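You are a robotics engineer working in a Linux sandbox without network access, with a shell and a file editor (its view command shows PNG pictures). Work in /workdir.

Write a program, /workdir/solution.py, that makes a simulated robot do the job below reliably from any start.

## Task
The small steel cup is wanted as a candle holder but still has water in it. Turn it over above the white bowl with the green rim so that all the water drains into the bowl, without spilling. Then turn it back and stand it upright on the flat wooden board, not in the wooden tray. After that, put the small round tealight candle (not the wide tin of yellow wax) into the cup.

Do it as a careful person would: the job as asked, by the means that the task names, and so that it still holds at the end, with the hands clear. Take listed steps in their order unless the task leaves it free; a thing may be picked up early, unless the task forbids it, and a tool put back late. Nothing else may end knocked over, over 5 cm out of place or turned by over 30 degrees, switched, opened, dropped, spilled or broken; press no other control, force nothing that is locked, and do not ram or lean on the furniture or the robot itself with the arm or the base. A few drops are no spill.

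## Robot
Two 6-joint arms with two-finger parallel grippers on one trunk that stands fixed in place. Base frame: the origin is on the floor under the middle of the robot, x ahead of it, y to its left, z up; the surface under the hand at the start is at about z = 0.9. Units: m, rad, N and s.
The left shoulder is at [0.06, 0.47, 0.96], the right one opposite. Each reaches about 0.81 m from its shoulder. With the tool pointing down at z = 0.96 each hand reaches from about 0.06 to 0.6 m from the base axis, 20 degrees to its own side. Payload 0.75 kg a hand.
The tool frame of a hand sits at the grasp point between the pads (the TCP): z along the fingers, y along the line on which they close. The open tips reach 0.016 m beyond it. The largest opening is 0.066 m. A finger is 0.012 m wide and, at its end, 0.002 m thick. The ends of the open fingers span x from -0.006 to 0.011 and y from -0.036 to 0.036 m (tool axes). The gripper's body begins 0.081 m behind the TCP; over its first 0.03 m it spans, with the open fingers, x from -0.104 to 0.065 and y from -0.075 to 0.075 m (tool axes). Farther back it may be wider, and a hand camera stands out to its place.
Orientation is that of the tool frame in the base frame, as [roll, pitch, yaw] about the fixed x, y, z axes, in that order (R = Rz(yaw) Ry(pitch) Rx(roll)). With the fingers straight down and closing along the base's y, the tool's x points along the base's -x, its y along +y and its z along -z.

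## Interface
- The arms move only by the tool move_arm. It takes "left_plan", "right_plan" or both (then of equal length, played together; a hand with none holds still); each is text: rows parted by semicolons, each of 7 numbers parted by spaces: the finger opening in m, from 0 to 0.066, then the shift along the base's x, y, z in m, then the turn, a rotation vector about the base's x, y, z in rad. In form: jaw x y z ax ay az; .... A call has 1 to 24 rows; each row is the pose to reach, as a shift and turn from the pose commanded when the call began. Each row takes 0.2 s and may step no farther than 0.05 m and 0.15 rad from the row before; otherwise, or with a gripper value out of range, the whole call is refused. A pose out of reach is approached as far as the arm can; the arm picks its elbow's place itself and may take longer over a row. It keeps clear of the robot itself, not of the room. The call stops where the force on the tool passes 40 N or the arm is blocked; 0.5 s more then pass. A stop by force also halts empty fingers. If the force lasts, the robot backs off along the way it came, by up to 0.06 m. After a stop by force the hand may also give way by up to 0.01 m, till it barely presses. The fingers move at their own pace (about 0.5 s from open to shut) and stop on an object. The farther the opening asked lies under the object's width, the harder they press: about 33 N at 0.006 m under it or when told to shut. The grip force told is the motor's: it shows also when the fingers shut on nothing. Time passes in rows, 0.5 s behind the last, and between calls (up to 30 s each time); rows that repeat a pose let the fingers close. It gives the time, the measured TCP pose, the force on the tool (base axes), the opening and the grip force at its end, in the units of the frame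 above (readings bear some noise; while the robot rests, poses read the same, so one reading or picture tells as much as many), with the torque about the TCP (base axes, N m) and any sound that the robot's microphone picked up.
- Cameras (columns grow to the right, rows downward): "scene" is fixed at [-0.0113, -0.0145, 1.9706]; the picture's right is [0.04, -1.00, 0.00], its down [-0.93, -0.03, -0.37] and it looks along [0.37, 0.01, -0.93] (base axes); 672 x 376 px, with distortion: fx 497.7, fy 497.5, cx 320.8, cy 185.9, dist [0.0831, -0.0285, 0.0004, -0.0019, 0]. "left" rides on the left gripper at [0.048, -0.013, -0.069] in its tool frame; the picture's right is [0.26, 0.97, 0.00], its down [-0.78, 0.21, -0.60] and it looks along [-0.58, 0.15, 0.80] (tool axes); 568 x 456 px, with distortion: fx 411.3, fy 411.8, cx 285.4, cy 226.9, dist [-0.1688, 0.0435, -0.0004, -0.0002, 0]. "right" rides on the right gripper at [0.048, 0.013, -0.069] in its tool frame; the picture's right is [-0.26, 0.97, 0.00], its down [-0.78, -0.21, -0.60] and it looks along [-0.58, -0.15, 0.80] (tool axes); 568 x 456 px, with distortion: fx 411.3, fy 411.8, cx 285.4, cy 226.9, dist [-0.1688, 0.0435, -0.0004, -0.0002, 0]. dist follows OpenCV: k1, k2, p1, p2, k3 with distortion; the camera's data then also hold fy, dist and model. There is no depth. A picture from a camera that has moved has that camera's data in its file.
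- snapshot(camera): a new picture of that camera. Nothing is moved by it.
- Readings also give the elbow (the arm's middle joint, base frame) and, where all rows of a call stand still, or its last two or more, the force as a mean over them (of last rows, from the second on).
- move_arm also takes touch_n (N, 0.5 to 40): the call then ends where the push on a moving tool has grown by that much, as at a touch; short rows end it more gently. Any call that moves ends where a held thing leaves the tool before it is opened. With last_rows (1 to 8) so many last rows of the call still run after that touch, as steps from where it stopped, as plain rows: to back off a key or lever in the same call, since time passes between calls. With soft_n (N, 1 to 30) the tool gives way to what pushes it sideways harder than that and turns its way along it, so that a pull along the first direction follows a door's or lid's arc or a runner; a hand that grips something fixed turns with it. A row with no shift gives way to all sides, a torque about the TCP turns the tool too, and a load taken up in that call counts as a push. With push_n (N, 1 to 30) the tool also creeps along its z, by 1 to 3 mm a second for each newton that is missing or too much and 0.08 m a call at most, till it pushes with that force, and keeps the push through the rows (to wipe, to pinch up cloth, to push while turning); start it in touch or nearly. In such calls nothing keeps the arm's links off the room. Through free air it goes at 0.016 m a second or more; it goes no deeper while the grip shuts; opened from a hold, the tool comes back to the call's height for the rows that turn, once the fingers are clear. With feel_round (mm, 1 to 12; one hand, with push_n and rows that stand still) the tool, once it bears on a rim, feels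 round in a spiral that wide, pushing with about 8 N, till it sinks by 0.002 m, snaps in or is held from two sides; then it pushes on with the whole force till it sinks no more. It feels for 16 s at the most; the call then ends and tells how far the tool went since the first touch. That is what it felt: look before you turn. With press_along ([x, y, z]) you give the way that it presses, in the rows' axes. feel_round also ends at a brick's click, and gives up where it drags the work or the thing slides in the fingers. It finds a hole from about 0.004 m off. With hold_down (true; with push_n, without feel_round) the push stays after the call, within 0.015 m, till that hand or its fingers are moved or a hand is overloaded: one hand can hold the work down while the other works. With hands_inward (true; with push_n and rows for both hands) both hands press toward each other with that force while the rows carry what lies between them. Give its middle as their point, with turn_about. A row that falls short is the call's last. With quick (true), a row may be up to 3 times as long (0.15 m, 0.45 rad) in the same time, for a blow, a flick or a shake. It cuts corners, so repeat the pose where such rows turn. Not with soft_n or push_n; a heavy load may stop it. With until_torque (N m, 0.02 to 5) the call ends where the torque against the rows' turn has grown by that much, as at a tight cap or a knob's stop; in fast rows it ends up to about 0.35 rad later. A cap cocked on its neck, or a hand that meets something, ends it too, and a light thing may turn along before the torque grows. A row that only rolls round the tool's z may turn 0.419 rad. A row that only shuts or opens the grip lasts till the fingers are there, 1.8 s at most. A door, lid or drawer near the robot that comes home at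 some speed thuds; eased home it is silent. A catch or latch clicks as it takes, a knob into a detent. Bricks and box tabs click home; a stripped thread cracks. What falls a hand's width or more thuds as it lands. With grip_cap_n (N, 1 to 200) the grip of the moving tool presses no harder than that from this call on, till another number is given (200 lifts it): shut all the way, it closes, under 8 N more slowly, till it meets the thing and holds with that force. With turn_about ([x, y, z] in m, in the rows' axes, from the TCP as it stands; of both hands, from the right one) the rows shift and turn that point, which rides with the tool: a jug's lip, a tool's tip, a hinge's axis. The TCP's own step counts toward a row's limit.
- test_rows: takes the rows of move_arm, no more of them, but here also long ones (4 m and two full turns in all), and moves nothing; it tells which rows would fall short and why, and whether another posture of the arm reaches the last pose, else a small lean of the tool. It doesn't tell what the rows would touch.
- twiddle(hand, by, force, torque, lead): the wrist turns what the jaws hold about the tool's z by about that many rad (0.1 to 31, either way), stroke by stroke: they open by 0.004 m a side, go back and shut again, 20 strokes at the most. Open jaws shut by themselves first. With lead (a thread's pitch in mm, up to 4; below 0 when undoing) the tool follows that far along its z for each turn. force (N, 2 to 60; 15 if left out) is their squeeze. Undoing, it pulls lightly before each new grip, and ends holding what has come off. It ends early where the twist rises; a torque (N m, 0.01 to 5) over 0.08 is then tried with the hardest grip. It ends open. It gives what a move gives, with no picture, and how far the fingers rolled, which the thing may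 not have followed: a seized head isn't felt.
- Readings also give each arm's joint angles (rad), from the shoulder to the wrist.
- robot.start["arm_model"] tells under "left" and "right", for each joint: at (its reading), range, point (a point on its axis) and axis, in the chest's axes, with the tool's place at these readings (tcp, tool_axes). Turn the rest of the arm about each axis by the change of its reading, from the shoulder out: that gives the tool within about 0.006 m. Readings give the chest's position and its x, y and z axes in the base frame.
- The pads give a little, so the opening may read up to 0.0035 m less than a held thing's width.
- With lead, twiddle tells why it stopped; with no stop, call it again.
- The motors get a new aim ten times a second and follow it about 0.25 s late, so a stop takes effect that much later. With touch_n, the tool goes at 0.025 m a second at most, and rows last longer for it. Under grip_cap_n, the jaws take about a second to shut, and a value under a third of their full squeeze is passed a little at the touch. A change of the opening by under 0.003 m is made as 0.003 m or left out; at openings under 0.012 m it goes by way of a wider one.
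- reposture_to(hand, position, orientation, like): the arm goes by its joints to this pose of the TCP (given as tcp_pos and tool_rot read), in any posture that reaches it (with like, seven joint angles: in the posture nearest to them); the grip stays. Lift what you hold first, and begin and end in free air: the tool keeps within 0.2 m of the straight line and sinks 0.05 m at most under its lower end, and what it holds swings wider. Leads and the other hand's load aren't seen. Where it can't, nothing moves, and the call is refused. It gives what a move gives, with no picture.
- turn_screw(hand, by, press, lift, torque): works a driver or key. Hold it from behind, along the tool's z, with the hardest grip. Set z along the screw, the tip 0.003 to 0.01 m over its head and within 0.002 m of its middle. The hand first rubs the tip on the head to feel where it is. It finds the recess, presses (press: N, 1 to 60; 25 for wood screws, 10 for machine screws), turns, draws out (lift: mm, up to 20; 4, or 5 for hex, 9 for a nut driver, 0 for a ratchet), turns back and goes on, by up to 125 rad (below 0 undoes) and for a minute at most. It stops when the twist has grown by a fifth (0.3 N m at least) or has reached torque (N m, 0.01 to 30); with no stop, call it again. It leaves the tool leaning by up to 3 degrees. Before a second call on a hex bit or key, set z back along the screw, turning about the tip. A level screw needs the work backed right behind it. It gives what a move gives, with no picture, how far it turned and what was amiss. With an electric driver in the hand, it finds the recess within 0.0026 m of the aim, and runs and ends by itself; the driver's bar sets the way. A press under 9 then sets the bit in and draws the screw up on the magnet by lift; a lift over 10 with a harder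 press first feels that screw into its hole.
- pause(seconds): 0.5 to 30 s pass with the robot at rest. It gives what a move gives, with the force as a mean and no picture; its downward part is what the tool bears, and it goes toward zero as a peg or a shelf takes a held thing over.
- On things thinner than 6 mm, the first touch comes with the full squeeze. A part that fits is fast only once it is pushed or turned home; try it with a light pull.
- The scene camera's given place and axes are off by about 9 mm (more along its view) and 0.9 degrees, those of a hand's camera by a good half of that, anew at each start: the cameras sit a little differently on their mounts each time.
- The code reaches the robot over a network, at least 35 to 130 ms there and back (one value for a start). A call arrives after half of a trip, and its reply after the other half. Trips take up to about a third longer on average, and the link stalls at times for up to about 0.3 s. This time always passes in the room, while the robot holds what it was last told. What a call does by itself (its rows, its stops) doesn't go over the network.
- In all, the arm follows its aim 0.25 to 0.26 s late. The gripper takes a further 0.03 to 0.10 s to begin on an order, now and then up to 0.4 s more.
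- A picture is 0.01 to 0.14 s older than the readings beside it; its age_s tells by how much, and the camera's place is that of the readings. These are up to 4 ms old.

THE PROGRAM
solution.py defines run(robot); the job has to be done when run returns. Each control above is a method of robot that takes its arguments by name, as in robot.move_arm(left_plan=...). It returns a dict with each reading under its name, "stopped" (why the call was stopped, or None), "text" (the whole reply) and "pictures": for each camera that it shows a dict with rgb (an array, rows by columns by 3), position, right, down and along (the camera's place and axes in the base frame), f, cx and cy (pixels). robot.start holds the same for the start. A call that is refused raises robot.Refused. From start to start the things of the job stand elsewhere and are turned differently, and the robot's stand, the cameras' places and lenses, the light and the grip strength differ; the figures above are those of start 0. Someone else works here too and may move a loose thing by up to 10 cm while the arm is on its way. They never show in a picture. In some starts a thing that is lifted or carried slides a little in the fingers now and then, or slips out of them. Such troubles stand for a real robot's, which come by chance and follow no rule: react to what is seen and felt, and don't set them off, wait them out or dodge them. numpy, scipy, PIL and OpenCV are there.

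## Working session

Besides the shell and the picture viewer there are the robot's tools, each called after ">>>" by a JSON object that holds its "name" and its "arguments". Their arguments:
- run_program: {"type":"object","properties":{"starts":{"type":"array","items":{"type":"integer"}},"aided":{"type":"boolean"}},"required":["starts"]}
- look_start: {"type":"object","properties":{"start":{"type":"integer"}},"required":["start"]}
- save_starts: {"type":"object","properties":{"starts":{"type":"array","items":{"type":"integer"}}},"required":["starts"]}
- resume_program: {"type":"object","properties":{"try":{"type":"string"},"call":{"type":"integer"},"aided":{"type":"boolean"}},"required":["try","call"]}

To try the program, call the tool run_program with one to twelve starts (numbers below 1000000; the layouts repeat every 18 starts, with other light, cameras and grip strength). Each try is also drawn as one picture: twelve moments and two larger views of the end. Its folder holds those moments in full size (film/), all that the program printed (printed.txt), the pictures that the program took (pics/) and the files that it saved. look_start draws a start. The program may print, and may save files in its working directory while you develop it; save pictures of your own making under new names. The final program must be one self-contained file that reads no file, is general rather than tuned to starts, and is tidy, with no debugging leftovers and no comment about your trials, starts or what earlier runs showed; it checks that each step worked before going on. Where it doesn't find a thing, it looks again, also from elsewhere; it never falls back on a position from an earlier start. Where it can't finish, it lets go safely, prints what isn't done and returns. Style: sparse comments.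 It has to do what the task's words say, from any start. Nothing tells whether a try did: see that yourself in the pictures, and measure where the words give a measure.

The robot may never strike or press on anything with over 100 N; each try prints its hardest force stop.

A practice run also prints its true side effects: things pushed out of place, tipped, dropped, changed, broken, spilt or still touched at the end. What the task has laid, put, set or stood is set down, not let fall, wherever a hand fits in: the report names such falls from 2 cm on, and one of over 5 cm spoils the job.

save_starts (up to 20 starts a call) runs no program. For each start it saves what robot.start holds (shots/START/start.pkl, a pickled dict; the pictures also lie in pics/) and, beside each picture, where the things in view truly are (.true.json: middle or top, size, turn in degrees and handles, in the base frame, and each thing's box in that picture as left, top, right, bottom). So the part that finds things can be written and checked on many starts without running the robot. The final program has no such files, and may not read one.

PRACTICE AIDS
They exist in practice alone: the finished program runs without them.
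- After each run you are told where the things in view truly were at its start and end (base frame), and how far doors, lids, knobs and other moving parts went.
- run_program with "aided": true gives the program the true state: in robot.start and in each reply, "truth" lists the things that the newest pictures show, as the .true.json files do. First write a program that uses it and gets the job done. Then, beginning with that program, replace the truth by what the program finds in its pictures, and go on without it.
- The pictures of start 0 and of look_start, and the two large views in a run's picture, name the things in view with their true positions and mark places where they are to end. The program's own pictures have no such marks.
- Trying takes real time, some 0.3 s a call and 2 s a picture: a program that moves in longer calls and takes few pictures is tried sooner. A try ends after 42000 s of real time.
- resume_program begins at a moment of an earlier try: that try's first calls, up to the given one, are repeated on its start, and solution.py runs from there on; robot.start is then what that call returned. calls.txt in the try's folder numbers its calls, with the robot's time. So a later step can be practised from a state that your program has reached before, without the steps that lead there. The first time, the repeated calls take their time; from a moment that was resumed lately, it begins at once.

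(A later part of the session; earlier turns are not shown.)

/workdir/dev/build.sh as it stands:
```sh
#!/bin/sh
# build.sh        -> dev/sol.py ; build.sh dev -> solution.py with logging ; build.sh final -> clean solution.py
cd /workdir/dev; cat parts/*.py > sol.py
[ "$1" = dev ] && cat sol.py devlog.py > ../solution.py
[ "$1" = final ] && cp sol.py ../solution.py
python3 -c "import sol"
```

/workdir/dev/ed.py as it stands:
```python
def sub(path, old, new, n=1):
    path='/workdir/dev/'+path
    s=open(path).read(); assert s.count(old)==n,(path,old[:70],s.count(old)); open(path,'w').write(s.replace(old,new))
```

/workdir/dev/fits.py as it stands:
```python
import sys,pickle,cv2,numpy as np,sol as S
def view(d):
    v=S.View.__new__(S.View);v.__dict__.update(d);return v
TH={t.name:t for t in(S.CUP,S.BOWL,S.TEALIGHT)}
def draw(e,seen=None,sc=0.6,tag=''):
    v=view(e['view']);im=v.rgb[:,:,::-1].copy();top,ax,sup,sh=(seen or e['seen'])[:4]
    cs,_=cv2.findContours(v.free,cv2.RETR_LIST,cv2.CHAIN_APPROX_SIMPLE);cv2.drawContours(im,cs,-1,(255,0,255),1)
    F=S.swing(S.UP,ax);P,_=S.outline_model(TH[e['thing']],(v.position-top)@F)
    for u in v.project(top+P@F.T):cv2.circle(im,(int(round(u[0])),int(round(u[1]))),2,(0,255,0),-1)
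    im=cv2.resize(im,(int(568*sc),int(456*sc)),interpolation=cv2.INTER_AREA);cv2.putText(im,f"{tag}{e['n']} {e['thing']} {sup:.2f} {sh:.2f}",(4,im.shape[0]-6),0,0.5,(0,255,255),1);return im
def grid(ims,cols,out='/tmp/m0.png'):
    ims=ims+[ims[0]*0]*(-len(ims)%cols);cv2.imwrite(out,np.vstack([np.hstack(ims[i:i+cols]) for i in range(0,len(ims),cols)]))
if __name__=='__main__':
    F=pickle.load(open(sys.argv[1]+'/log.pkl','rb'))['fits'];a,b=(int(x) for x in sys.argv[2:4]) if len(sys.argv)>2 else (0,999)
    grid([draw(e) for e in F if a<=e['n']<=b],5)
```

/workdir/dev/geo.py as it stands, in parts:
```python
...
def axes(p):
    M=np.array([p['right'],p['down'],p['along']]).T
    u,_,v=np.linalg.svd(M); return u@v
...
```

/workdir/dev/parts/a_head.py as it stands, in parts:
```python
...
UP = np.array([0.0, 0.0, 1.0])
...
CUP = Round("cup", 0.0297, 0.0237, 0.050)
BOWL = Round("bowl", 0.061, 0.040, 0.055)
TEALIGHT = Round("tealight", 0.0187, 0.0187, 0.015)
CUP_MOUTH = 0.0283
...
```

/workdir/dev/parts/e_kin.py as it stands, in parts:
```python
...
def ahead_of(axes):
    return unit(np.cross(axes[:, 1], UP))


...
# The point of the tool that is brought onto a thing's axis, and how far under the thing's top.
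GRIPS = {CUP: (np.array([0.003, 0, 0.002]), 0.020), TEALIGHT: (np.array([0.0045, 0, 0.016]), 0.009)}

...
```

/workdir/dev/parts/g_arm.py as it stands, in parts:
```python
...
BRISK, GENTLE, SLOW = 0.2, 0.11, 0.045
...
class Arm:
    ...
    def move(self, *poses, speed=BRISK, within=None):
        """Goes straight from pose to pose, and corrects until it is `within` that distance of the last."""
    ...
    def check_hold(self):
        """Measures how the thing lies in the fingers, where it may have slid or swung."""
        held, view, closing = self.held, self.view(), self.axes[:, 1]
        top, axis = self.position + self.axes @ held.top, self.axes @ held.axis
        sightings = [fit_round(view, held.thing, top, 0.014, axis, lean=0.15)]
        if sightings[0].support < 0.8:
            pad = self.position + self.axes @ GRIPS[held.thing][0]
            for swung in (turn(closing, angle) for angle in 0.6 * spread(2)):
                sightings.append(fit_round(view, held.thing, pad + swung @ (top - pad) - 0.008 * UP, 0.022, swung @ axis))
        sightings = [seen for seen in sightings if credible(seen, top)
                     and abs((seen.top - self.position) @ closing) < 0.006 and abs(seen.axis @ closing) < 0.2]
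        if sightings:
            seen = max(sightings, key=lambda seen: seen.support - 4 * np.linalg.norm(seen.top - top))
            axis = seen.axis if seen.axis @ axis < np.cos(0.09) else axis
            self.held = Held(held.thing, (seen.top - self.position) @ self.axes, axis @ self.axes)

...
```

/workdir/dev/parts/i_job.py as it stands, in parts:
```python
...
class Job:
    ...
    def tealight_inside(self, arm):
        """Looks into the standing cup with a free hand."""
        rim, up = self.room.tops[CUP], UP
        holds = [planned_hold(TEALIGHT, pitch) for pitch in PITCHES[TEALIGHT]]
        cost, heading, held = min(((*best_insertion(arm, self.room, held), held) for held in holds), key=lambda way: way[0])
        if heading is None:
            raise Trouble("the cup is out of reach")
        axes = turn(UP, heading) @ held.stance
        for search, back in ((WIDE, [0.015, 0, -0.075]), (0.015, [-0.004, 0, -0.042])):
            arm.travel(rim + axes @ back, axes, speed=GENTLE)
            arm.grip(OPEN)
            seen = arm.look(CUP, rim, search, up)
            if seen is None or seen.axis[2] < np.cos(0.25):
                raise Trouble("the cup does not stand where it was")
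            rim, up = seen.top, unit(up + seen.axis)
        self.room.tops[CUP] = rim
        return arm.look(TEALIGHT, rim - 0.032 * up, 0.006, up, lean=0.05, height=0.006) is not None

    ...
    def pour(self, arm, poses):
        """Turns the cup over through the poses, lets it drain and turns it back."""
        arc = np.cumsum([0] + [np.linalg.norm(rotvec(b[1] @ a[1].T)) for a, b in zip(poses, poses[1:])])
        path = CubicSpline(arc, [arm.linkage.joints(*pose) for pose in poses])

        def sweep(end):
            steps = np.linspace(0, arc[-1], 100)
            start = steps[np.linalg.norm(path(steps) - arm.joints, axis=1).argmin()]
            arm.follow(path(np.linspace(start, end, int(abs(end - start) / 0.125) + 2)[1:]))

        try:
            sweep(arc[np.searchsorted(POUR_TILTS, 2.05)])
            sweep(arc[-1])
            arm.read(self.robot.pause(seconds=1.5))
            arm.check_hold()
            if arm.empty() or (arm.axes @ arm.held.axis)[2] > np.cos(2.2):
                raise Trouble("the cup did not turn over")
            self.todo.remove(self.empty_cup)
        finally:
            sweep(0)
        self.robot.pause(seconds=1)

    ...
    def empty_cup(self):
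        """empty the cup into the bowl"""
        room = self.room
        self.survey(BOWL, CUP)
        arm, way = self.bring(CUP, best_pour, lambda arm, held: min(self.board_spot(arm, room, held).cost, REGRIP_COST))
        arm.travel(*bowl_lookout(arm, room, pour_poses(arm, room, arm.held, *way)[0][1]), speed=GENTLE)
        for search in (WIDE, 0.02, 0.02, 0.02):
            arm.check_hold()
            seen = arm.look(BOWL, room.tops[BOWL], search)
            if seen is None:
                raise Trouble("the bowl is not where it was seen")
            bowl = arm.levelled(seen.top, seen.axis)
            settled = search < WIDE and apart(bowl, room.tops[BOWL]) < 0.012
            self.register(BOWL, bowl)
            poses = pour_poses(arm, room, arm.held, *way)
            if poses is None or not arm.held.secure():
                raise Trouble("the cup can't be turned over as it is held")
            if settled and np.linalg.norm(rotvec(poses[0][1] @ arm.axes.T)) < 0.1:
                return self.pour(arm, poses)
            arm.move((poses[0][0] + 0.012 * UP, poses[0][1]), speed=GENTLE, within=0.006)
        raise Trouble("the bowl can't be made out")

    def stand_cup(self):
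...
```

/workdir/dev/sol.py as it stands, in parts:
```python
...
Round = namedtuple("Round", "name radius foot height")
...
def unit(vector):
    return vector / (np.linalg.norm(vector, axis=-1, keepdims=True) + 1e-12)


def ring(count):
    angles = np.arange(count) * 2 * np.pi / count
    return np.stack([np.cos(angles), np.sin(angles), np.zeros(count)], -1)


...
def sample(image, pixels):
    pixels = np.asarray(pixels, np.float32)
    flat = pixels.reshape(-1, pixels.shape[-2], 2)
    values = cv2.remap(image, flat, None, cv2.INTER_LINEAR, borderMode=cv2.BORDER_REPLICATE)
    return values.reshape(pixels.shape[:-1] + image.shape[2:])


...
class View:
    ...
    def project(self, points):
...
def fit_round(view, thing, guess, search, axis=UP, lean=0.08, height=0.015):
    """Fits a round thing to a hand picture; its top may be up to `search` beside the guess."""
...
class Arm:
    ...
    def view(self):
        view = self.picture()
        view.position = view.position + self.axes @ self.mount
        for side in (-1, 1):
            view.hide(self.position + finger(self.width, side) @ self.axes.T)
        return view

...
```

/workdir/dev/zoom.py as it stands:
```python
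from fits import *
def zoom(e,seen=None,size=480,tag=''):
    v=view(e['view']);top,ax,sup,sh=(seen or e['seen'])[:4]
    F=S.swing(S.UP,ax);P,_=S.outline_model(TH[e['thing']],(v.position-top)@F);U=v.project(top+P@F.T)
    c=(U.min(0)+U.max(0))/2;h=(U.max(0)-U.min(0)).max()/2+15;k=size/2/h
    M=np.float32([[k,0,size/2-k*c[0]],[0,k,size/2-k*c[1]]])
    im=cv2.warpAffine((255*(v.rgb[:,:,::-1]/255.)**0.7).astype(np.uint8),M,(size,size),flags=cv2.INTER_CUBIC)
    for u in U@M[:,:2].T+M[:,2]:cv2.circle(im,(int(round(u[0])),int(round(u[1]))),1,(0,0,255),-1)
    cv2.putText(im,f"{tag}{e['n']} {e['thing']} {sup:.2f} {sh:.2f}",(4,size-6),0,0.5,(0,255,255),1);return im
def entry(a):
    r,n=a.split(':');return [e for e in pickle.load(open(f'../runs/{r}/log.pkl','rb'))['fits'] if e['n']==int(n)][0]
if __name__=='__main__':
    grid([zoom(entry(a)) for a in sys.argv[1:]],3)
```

View /tmp/m0.png

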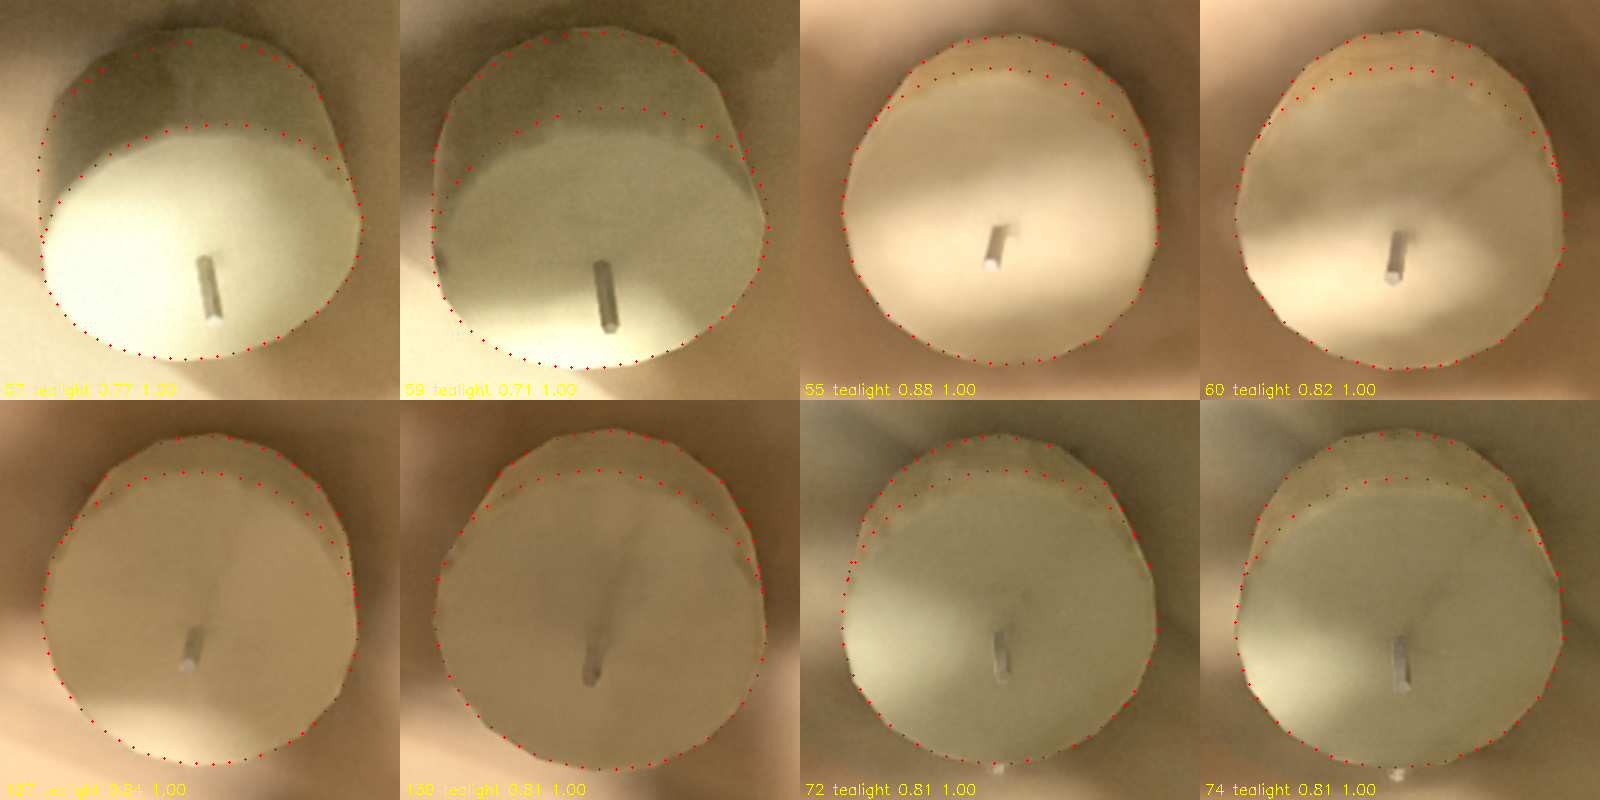

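```bash
cd /workdir/dev && cat > t_tea2.py <<'E'
from zoom import *
import glob,re
np.set_printoptions(precision=1,suppress=True,linewidth=200)
T=S.Round('tealight',0.0187,0.0187,0.0185);S.TEALIGHT=T;TH['tealight']=T
ims=[]
for run in sorted(glob.glob('../runs/01[3-9]*')):
    try: F=pickle.load(open(run+'/log.pkl','rb'))['fits']
    except Exception: continue
    last=None;ref=None
    for e in F:
        if e['thing']=='tealight' and e['n']!=last and e.get('kw',{}).get('lean')==0.15:
            v=view(e['view'])
            if ref is None or e['n']-lastn>14: ref=((e['guess']-v.position)@v.axes,e['axis']@v.axes)
            lastn=e['n']
            top,ax=v.position+v.axes@ref[0],v.axes@ref[1]
            a=S.fit_round(v,T,top,0.003,ax,lean=0.03,height=0.004)
            b=S.fit_round(v,T,top,0.012,ax,lean=0.03,height=0.01)
            g=top+0.008*ax
            c=S.fit_round(v,T,g,0.003,ax,lean=0.03,height=0.004)
            d=S.fit_round(v,T,g,0.012,ax,lean=0.03,height=0.01)
            print(run[8:],e['n'],*[f"| {(s.top-top)*1000} {s.support:.2f}" for s in (a,b,c,d)])
            ims.append(zoom(e,a,300))
        last=e['n']
grid(ims[:20],5)
E
python t_tea2.py
```

```text
013_start11 64 | [ 2.4  1.9 -0.9] 0.74 | [ 2.4  1.9 -0.9] 0.74 | [ 2.3  1.7 -0. ] 0.71 | [ 2.4  1.9 -0.7] 0.73
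013_start11 66 | [ 3.3  1.7 -1.4] 0.87 | [ 3.3  1.7 -1.5] 0.86 | [ 3.   1.2 -0.6] 0.85 | [ 3.3  1.6 -1.3] 0.87
013_start11 71 | [ 2.6  1.5 -1.4] 0.84 | [ 2.6  1.5 -1.4] 0.83 | [ 2.5  1.3 -0.6] 0.83 | [ 2.6  1.5 -1.2] 0.84
013_start11 74 | [ 2.7  1.5 -1.3] 0.80 | [ 2.7  1.5 -1.3] 0.81 | [ 2.6  1.2 -0.4] 0.81 | [ 2.7  1.4 -1. ] 0.81
013_start3 66 | [-1.8  1.3 -0.3] 0.82 | [-1.9  1.3 -0.3] 0.82 | [-1.6  1.4  0.2] 0.84 | [-1.8  1.4 -0.2] 0.83
013_start3 68 | [-1.5  2.  -0.8] 0.86 | [-1.5  2.  -0.9] 0.86 | [-1.7  1.7  0.2] 0.80 | [-1.5  2.  -0.8] 0.86
013_start3 74 | [-1.5  1.9 -0.7] 0.87 | [-1.5  1.9 -0.7] 0.86 | [-1.6  1.8  0. ] 0.86 | [-1.5  1.9 -0.6] 0.87
013_start3 80 | [-1.5  1.7 -0.6] 0.85 | [-1.5  1.7 -0.7] 0.85 | [-1.4  1.8  0. ] 0.85 | [-1.5  1.7 -0.6] 0.85
013_start3 90 | [-1.8  1.5 -1.5] 0.84 | [-1.8  1.5 -1.6] 0.85 | [-1.1  1.7 -1.1] 0.74 | [-1.8  1.5 -1.5] 0.85
013_start3 136 | [ 2.2 -1.3 -0.3] 0.83 | [ 2.2 -1.2 -0.3] 0.83 | [ 2.3 -1.2  0.3] 0.82 | [ 2.2 -1.2 -0.1] 0.82
013_start3 138 | [ 1.4 -0.8 -0.5] 0.87 | [ 1.4 -0.8 -0.6] 0.87 | [ 1.6 -0.8 -0. ] 0.84 | [ 1.4 -0.8 -0.5] 0.87
013_start3 142 | [ 1.5 -0.9 -0.5] 0.86 | [ 1.5 -0.9 -0.6] 0.86 | [ 1.6 -0.8  0. ] 0.84 | [ 1.5 -0.9 -0.5] 0.86
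013_start3 145 | [ 1.7 -1.  -0.5] 0.84 | [ 1.7 -1.  -0.5] 0.84 | [ 2.1 -1.1  0. ] 0.84 | [ 1.8 -1.  -0.4] 0.84
017_start11 91 | [ 1.8  1.6 -0.8] 0.75 | [ 1.9  1.6 -0.9] 0.78 | [1.7 0.6 0.6] 0.67 | [ 1.8  1.5 -0.6] 0.74
017_start11 93 | [ 0.5  1.4 -2.5] 0.87 | [ 0.4  1.4 -2.8] 0.87 | [ 0.6  1.7 -0.8] 0.77 | [ 0.4  1.4 -2.6] 0.86
017_start11 99 | [ 0.8  0.7 -1.6] 0.80 | [ 0.8  0.7 -2.1] 0.82 | [ 0.8  1.1 -0.3] 0.61 | [ 0.8  0.7 -1.9] 0.82
017_start11 103 | [ 0.8  0.7 -1.4] 0.82 | [ 0.9  0.7 -1.9] 0.84 | [ 0.6  1.1 -0.1] 0.69 | [ 0.9  0.7 -1.7] 0.81
017_start11 107 | [ 0.8  1.5 -1.3] 0.82 | [ 0.8  1.5 -1.3] 0.82 | [ 1.   1.2 -0.1] 0.72 | [ 0.8  1.5 -1.2] 0.82
017_start11 111 | [ 0.8  0.5 -1.1] 0.87 | [ 0.9  0.5 -1.5] 0.89 | [0.2 0.8 0.3] 0.78 | [ 0.9  0.5 -1.4] 0.89
017_start2 69 | [ 2.  -0.3 -0.8] 0.83 | [ 2.  -0.3 -0.8] 0.83 | [ 2.3 -0.2 -0.3] 0.84 | [ 2.  -0.2 -0.7] 0.83
017_start2 71 | [ 1.5 -1.  -1. ] 0.88 | [ 1.5 -1.  -1.1] 0.88 | [ 1.8 -0.9 -0.5] 0.85 | [ 1.5 -1.  -1. ] 0.88
017_start2 74 | [ 1.3 -1.  -0.7] 0.86 | [ 1.3 -1.  -0.8] 0.86 | [ 1.5 -0.9 -0. ] 0.86 | [ 1.3 -1.  -0.7] 0.88
017_start2 77 | [ 1.3 -1.2 -0.6] 0.82 | [ 1.3 -1.2 -0.7] 0.82 | [ 1.5 -1.1  0.3] 0.82 | [ 1.3 -1.2 -0.5] 0.82
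```

View /tmp/m0.png

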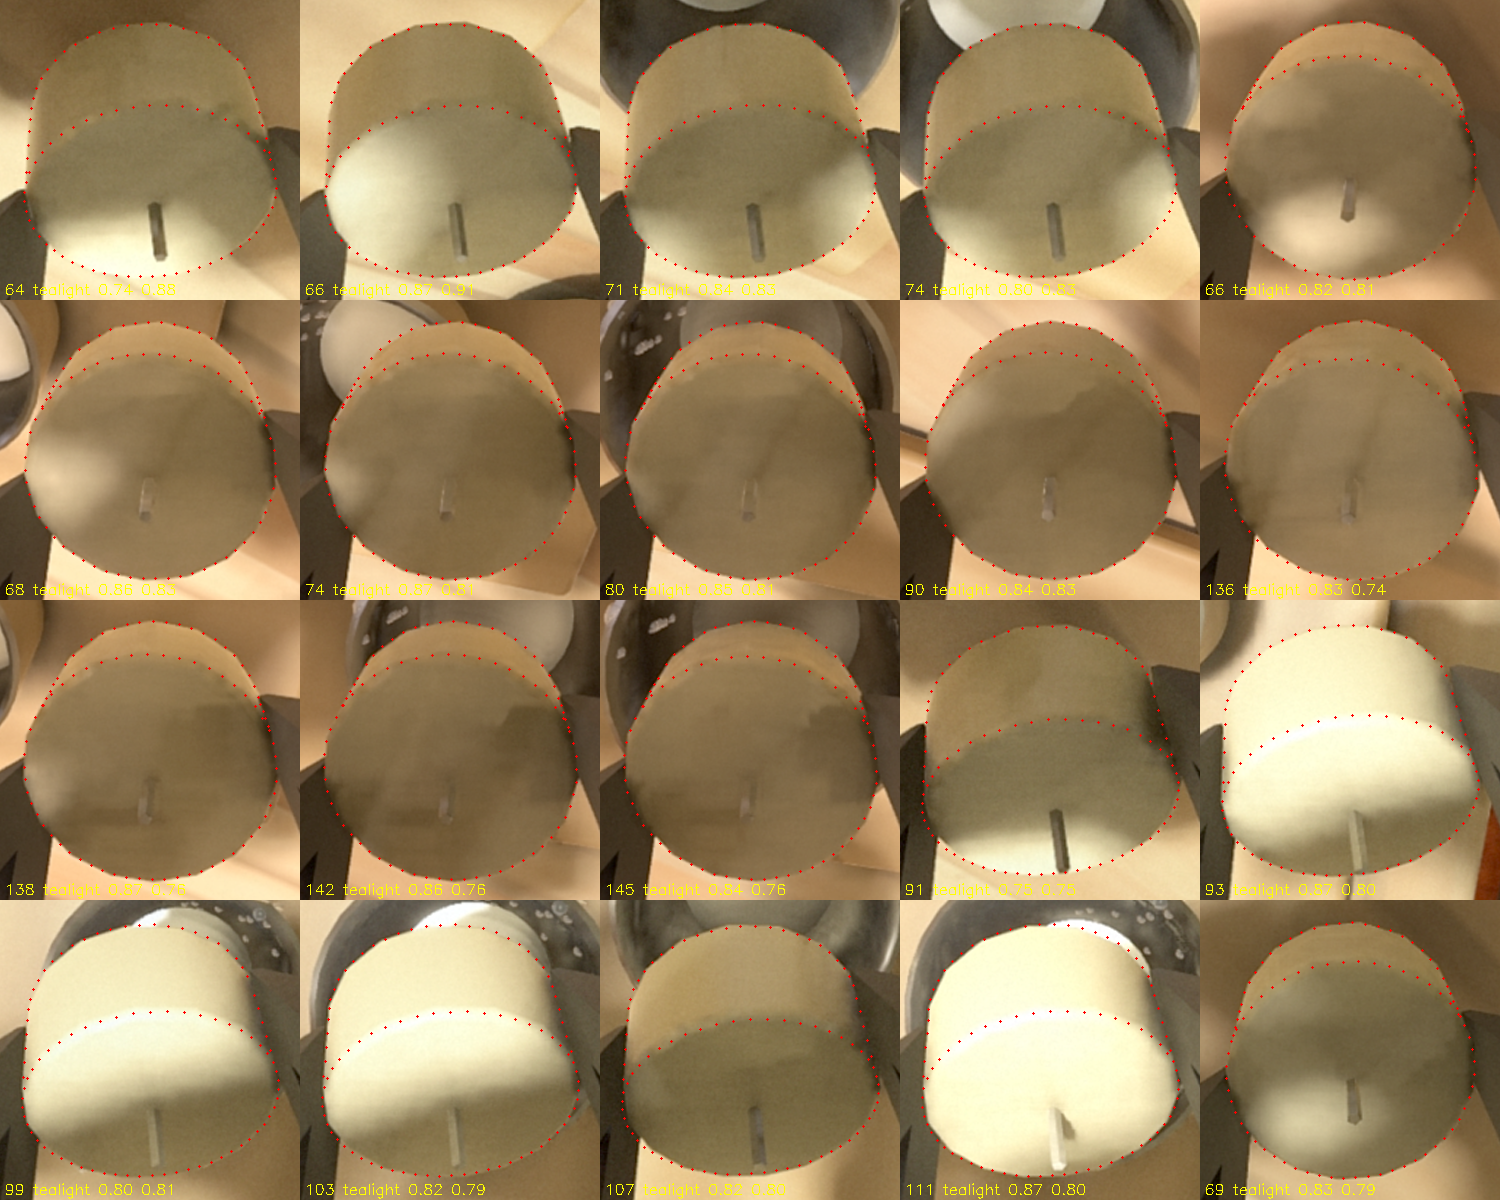

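```bash
cd /workdir/dev && python - <<'E'
from zoom import *
import glob
np.set_printoptions(precision=2,suppress=True,linewidth=200)
ims=[]
for run in sorted(glob.glob('../runs/01[3-9]*')):
    try: F=pickle.load(open(run+'/log.pkl','rb'))['fits']
    except Exception: continue
    for e in F:
        if e['thing']=='bowl' and e['search']<0.03:
            v=view(e['view']);top=e['seen'][0]
            inner=cv2.erode(v.free,np.ones((7,7),np.uint8),borderValue=0).astype(np.float32)
            ahead=S.unit(v.axes[:,2]*[1,1,0]);side=np.cross(S.UP,ahead)
            def sh(d):
                px=v.project(top-d+0.061*S.ring(112));return (S.sample(inner,px)>0.5).mean()
            print(run[8:],e['n'],f"sup {e['seen'][2]:.2f}",'back',np.array([sh(-b*ahead) for b in (0,.01,.02,.03)]),'up',np.array([sh(b*S.UP) for b in (.01,.02)]),'side',np.array([sh(b*side) for b in (-.02,-.01,.01,.02)]))
            ims.append(draw(e))
grid(ims,4)
E
```

```text
013_start11 24 sup 0.95 back [0.24 0.26 0.27 0.28] up [0.2  0.17] side [0.21 0.25 0.22 0.18]
013_start3 27 sup 0.75 back [0.28 0.38 0.45 0.48] up [0.26 0.23] side [0.21 0.24 0.36 0.34]
016_start11 25 sup 0.95 back [0.22 0.24 0.24 0.25] up [0.18 0.14] side [0.22 0.24 0.2  0.15]
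016_start2 29 sup 0.95 back [0.26 0.29 0.32 0.35] up [0.21 0.17] side [0.21 0.24 0.27 0.27]
017_start11 26 sup 0.66 back [0.12 0.14 0.17 0.18] up [0.07 0.04] side [0.16 0.14 0.11 0.12]
017_start11 34 sup 0.81 back [0.15 0.18 0.18 0.2 ] up [0.11 0.07] side [0.17 0.17 0.12 0.11]
017_start2 28 sup 0.95 back [0.28 0.3  0.34 0.38] up [0.23 0.2 ] side [0.26 0.26 0.29 0.29]
```

View /tmp/m0.png

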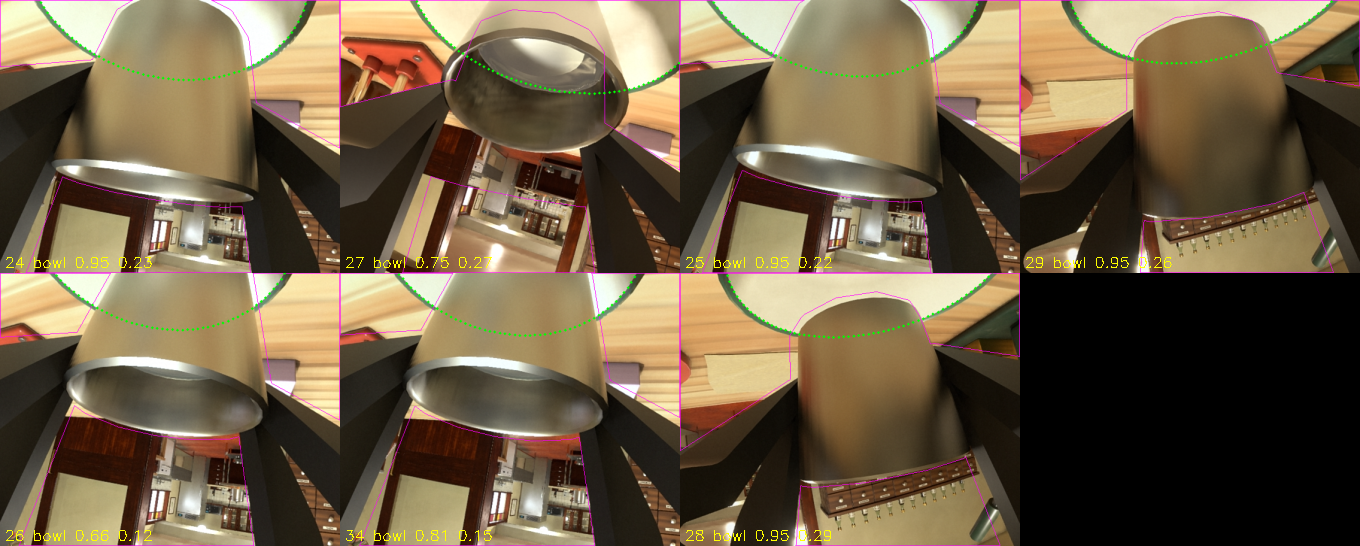

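```bash
cd /workdir/dev && python - <<'E'
from ed import sub
sub('parts/a_head.py','0.0187, 0.0187, 0.015)','0.0187, 0.0187, 0.0185)')
sub('parts/e_kin.py','np.array([0.0045, 0, 0.016]), 0.009)','np.array([0.0045, 0, 0.016]), 0.011)')
sub('parts/g_arm.py','''        sightings = [fit_round(view, held.thing, top, 0.014, axis, lean=0.15)]
        if sightings[0].support < 0.8:
''','''        # The tealight is too squat for its lean to show.
        sightings = [fit_round(view, held.thing, top, 0.014, axis, lean=0.15 if held.thing is CUP else 0.03)]
        if held.thing is CUP and sightings[0].support < 0.8:
''')
sub('parts/i_job.py','''                return self.pour(arm, poses)
            arm.move((poses[0][0] + 0.012 * UP, poses[0][1]), speed=GENTLE, within=0.006)
''','''                return self.pour(arm, poses)
            position, axes = poses[0]
            arm.move((position + 0.01 * UP - 0.025 * ahead_of(axes), axes), speed=GENTLE, within=0.006)
''')
sub('parts/i_job.py','''        try:
            sweep(arc[np.searchsorted''','''        arm.move(poses[0], speed=GENTLE)
        try:
            sweep(arc[np.searchsorted''')
sub('parts/i_job.py','rim - 0.032 * up','rim - 0.028 * up')
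E
./build.sh dev; ls; cat t_find.py 2>/dev/null | head -40
```

```text
build.sh
d_fit_old.txt
d_fit_old2.txt
devlog.py
ed.py
exp_pour.py
exp_wick.py
fing.py
fing2.py
fing3.py
fits.py
geo.py
logmont.py
mkexp.sh
mont.py
parts
rect.py
sol.py
t_b.py
t_board.py
t_c.py
t_chart.py
t_chart2.py
t_choice.py
t_dim.py
t_fit.py
t_ins.py
t_moved.py
t_one.py
t_pert.py
t_plan.py
t_reach.py
t_reach2.py
t_rim.py
t_scene.py
t_side.py
t_tea.py
t_tea2.py
t_wide.py
wet.py
zoom.py
```

>>> {"name": "run_program", "arguments": {"starts": [4,5,6,8], "aided": true}}

```text
start 4: the program ran to its end; ended at 186 s after 133 calls; force stops 0; side effects: none; picture: runs/018_start4/film.png
truly, at the start (base frame, m): steel cup middle [0.283, 0.146, 0.925], turned -27.0 degrees; soup bowl middle [0.532, 0.072, 0.928], turned 144.0 degrees; dry cheese board middle [0.337, -0.26, 0.91], turned -167.0 degrees; tealight middle [0.509, -0.099, 0.91], turned 29.0 degrees; market tray middle [0.4, -0.58, 0.93], turned 90.0 degrees; felt waxing pad middle [0.36, 0.29, 0.925], turned 97.0 degrees; comfrey packet middle [0.48, 0.52, 0.909], turned 86.0 degrees; soap press lever middle [0.701, 0.4, 1.113], turned to -0.0 degrees (shut 0.0, open 53.0); cider bottle middle [0.66, -0.29, 0.988], turned 92.0 degrees
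truly, at the end (base frame, m): steel cup middle [0.331, -0.263, 0.945], turned -59.0 degrees; soup bowl middle [0.532, 0.072, 0.928], turned 144.0 degrees; dry cheese board middle [0.337, -0.26, 0.91], turned -167.0 degrees; tealight middle [0.331, -0.262, 0.934], turned 9.0 degrees; market tray middle [0.4, -0.58, 0.93], turned 90.0 degrees; felt waxing pad middle [0.36, 0.29, 0.925], turned 97.0 degrees; comfrey packet middle [0.48, 0.52, 0.909], turned 86.0 degrees; soap press lever middle [0.701, 0.4, 1.113], turned to -0.0 degrees (shut 0.0, open 53.0)
truly, parts that move: soap press lever turns from 0 (shut) to 53 (open) degrees: -0 at the start, -0 to -0 on the way, -0 at the end; bottle capper lever turns from 0 (shut) to 53 (open) degrees: -0 at the start, -0 to -0 on the way, -0 at the end
the cup is not where it was seen
The job is done.

start 5: the program ran to its end; ended at 166 s after 120 calls; force stops 0; side effects: none; picture: runs/018_start5/film.png
truly, at the start (base frame, m): steel cup middle [0.386, 0.261, 0.925], turned -24.0 degrees; soup bowl middle [0.513, 0.085, 0.928], turned -168.0 degrees; dry cheese board middle [0.355, -0.11, 0.91], turned 1.0 degrees; tealight middle [0.255, 0.056, 0.91], turned 135.0 degrees; market tray middle [0.337, -0.55, 0.93], turned 90.0 degrees; felt waxing pad middle [0.297, 0.32, 0.925], turned 97.0 degrees; cider bottle middle [0.66, -0.34, 0.988], turned 92.0 degrees; comfrey packet middle [0.48, 0.47, 0.909], turned 86.0 degrees
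truly, at the end (base frame, m): steel cup middle [0.353, -0.107, 0.945], turned -1.0 degrees; soup bowl middle [0.513, 0.085, 0.928], turned -168.0 degrees; dry cheese board middle [0.355, -0.11, 0.91], turned 1.0 degrees; tealight middle [0.352, -0.108, 0.934], turned 128.0 degrees; market tray middle [0.337, -0.55, 0.93], turned 90.0 degrees; felt waxing pad middle [0.297, 0.32, 0.925], turned 97.0 degrees; cider bottle middle [0.66, -0.34, 0.988], turned 92.0 degrees
truly, parts that move: soap press lever turns from 0 (shut) to 53 (open) degrees: -0 at the start, -0 to -0 on the way, -0 at the end; bottle capper lever turns from 0 (shut) to 53 (open) degrees: -0 at the start, -0 to -0 on the way, -0 at the end
the tealight is not where it was seen
The job is done.

start 6: the program ran to its end; ended at 169 s after 125 calls; force stops 0; side effects: none; picture: runs/018_start6/film.png
truly, at the start (base frame, m): steel cup middle [0.389, 0.22, 0.925], turned -48.0 degrees; soup bowl middle [0.492, -0.059, 0.928], turned -5.0 degrees; dry cheese board middle [0.411, -0.248, 0.91], turned 177.0 degrees; tealight middle [0.368, -0.014, 0.91], turned 78.0 degrees; market tray middle [0.45, -0.533, 0.93], turned 90.0 degrees; felt waxing pad middle [0.41, 0.337, 0.925], turned 97.0 degrees
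truly, at the end (base frame, m): steel cup middle [0.405, -0.255, 0.945], turned -169.0 degrees; soup bowl middle [0.492, -0.059, 0.928], turned -5.0 degrees; dry cheese board middle [0.411, -0.248, 0.91], turned 177.0 degrees; tealight middle [0.405, -0.255, 0.934], turned 85.0 degrees; market tray middle [0.45, -0.533, 0.93], turned 90.0 degrees; felt waxing pad middle [0.41, 0.337, 0.925], turned 97.0 degrees; comfrey packet middle [0.53, 0.57, 0.909], turned 86.0 degrees; soap press lever middle [0.751, 0.45, 1.113], turned to -0.0 degrees (shut 0.0, open 53.0)
truly, parts that move: soap press lever turns from 0 (shut) to 53 (open) degrees: -0 at the start, -0 to -0 on the way, -0 at the end; bottle capper lever turns from 0 (shut) to 53 (open) degrees: -0 at the start, -0 to -0 on the way, -0 at the end
The job is done.

start 8: the program ran to its end; ended at 346 s after 206 calls; force stops 1, the hardest at 61 N; side effects: dredger tipped; dredger was dropped, not set down; steel cup was let fall 18 cm into its place; picture: runs/018_start8/film.png
truly, at the start (base frame, m): steel cup middle [0.37, 0.075, 0.925], turned -74.0 degrees; soup bowl middle [0.529, 0.031, 0.928], turned 159.0 degrees; dry cheese board middle [0.347, -0.296, 0.91], turned -176.0 degrees; tealight middle [0.368, -0.138, 0.91], turned -108.0 degrees; comfrey packet middle [0.48, 0.42, 0.909], turned 86.0 degrees; felt waxing pad middle [0.36, 0.238, 0.925], turned 97.0 degrees; bottle capper lever middle [0.703, -0.22, 1.244], turned to -0.0 degrees (shut 0.0, open 53.0); soap press lever middle [0.701, 0.3, 1.113], turned to -0.0 degrees (shut 0.0, open 53.0)
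truly, at the end (base frame, m): steel cup middle [0.525, 0.033, 0.93], turned 37.0 degrees; soup bowl middle [0.528, 0.032, 0.928], turned 160.0 degrees; dry cheese board middle [0.347, -0.296, 0.91], turned -176.0 degrees; tealight middle [0.368, -0.138, 0.91], turned -108.0 degrees; market tray middle [0.4, -0.632, 0.93], turned 90.0 degrees; felt waxing pad middle [0.36, 0.238, 0.925], turned 97.0 degrees; cider bottle middle [0.66, -0.39, 0.988], turned 92.0 degrees; soap press lever middle [0.701, 0.3, 1.113], turned to -0.0 degrees (shut 0.0, open 53.0)
truly, parts that move: bottle capper lever turns from 0 (shut) to 53 (open) degrees: -0 at the start, -0 to -0 on the way, -0 at the end; soap press lever turns from 0 (shut) to 53 (open) degrees: -0 at the start, -0 to -0 on the way, -0 at the end
the cup can't be turned over as it is held
the cup is not in the fingers
can't find the cup
the cup is not where it was seen
the cup is not where it was seen
the left arm stopped in row 4 (left hand): the force on the tool passed its limit at 61 N (the readings are from after the stop); the commanded pose is now the measured one
can't find the cup
the cup is not where it was seen
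the cup is not where it was seen
the cup is not where it was seen
the cup is not where it was seen
Not done: empty the cup into the bowl; stand the cup on the board; put the tealight into the cup; check the result
```

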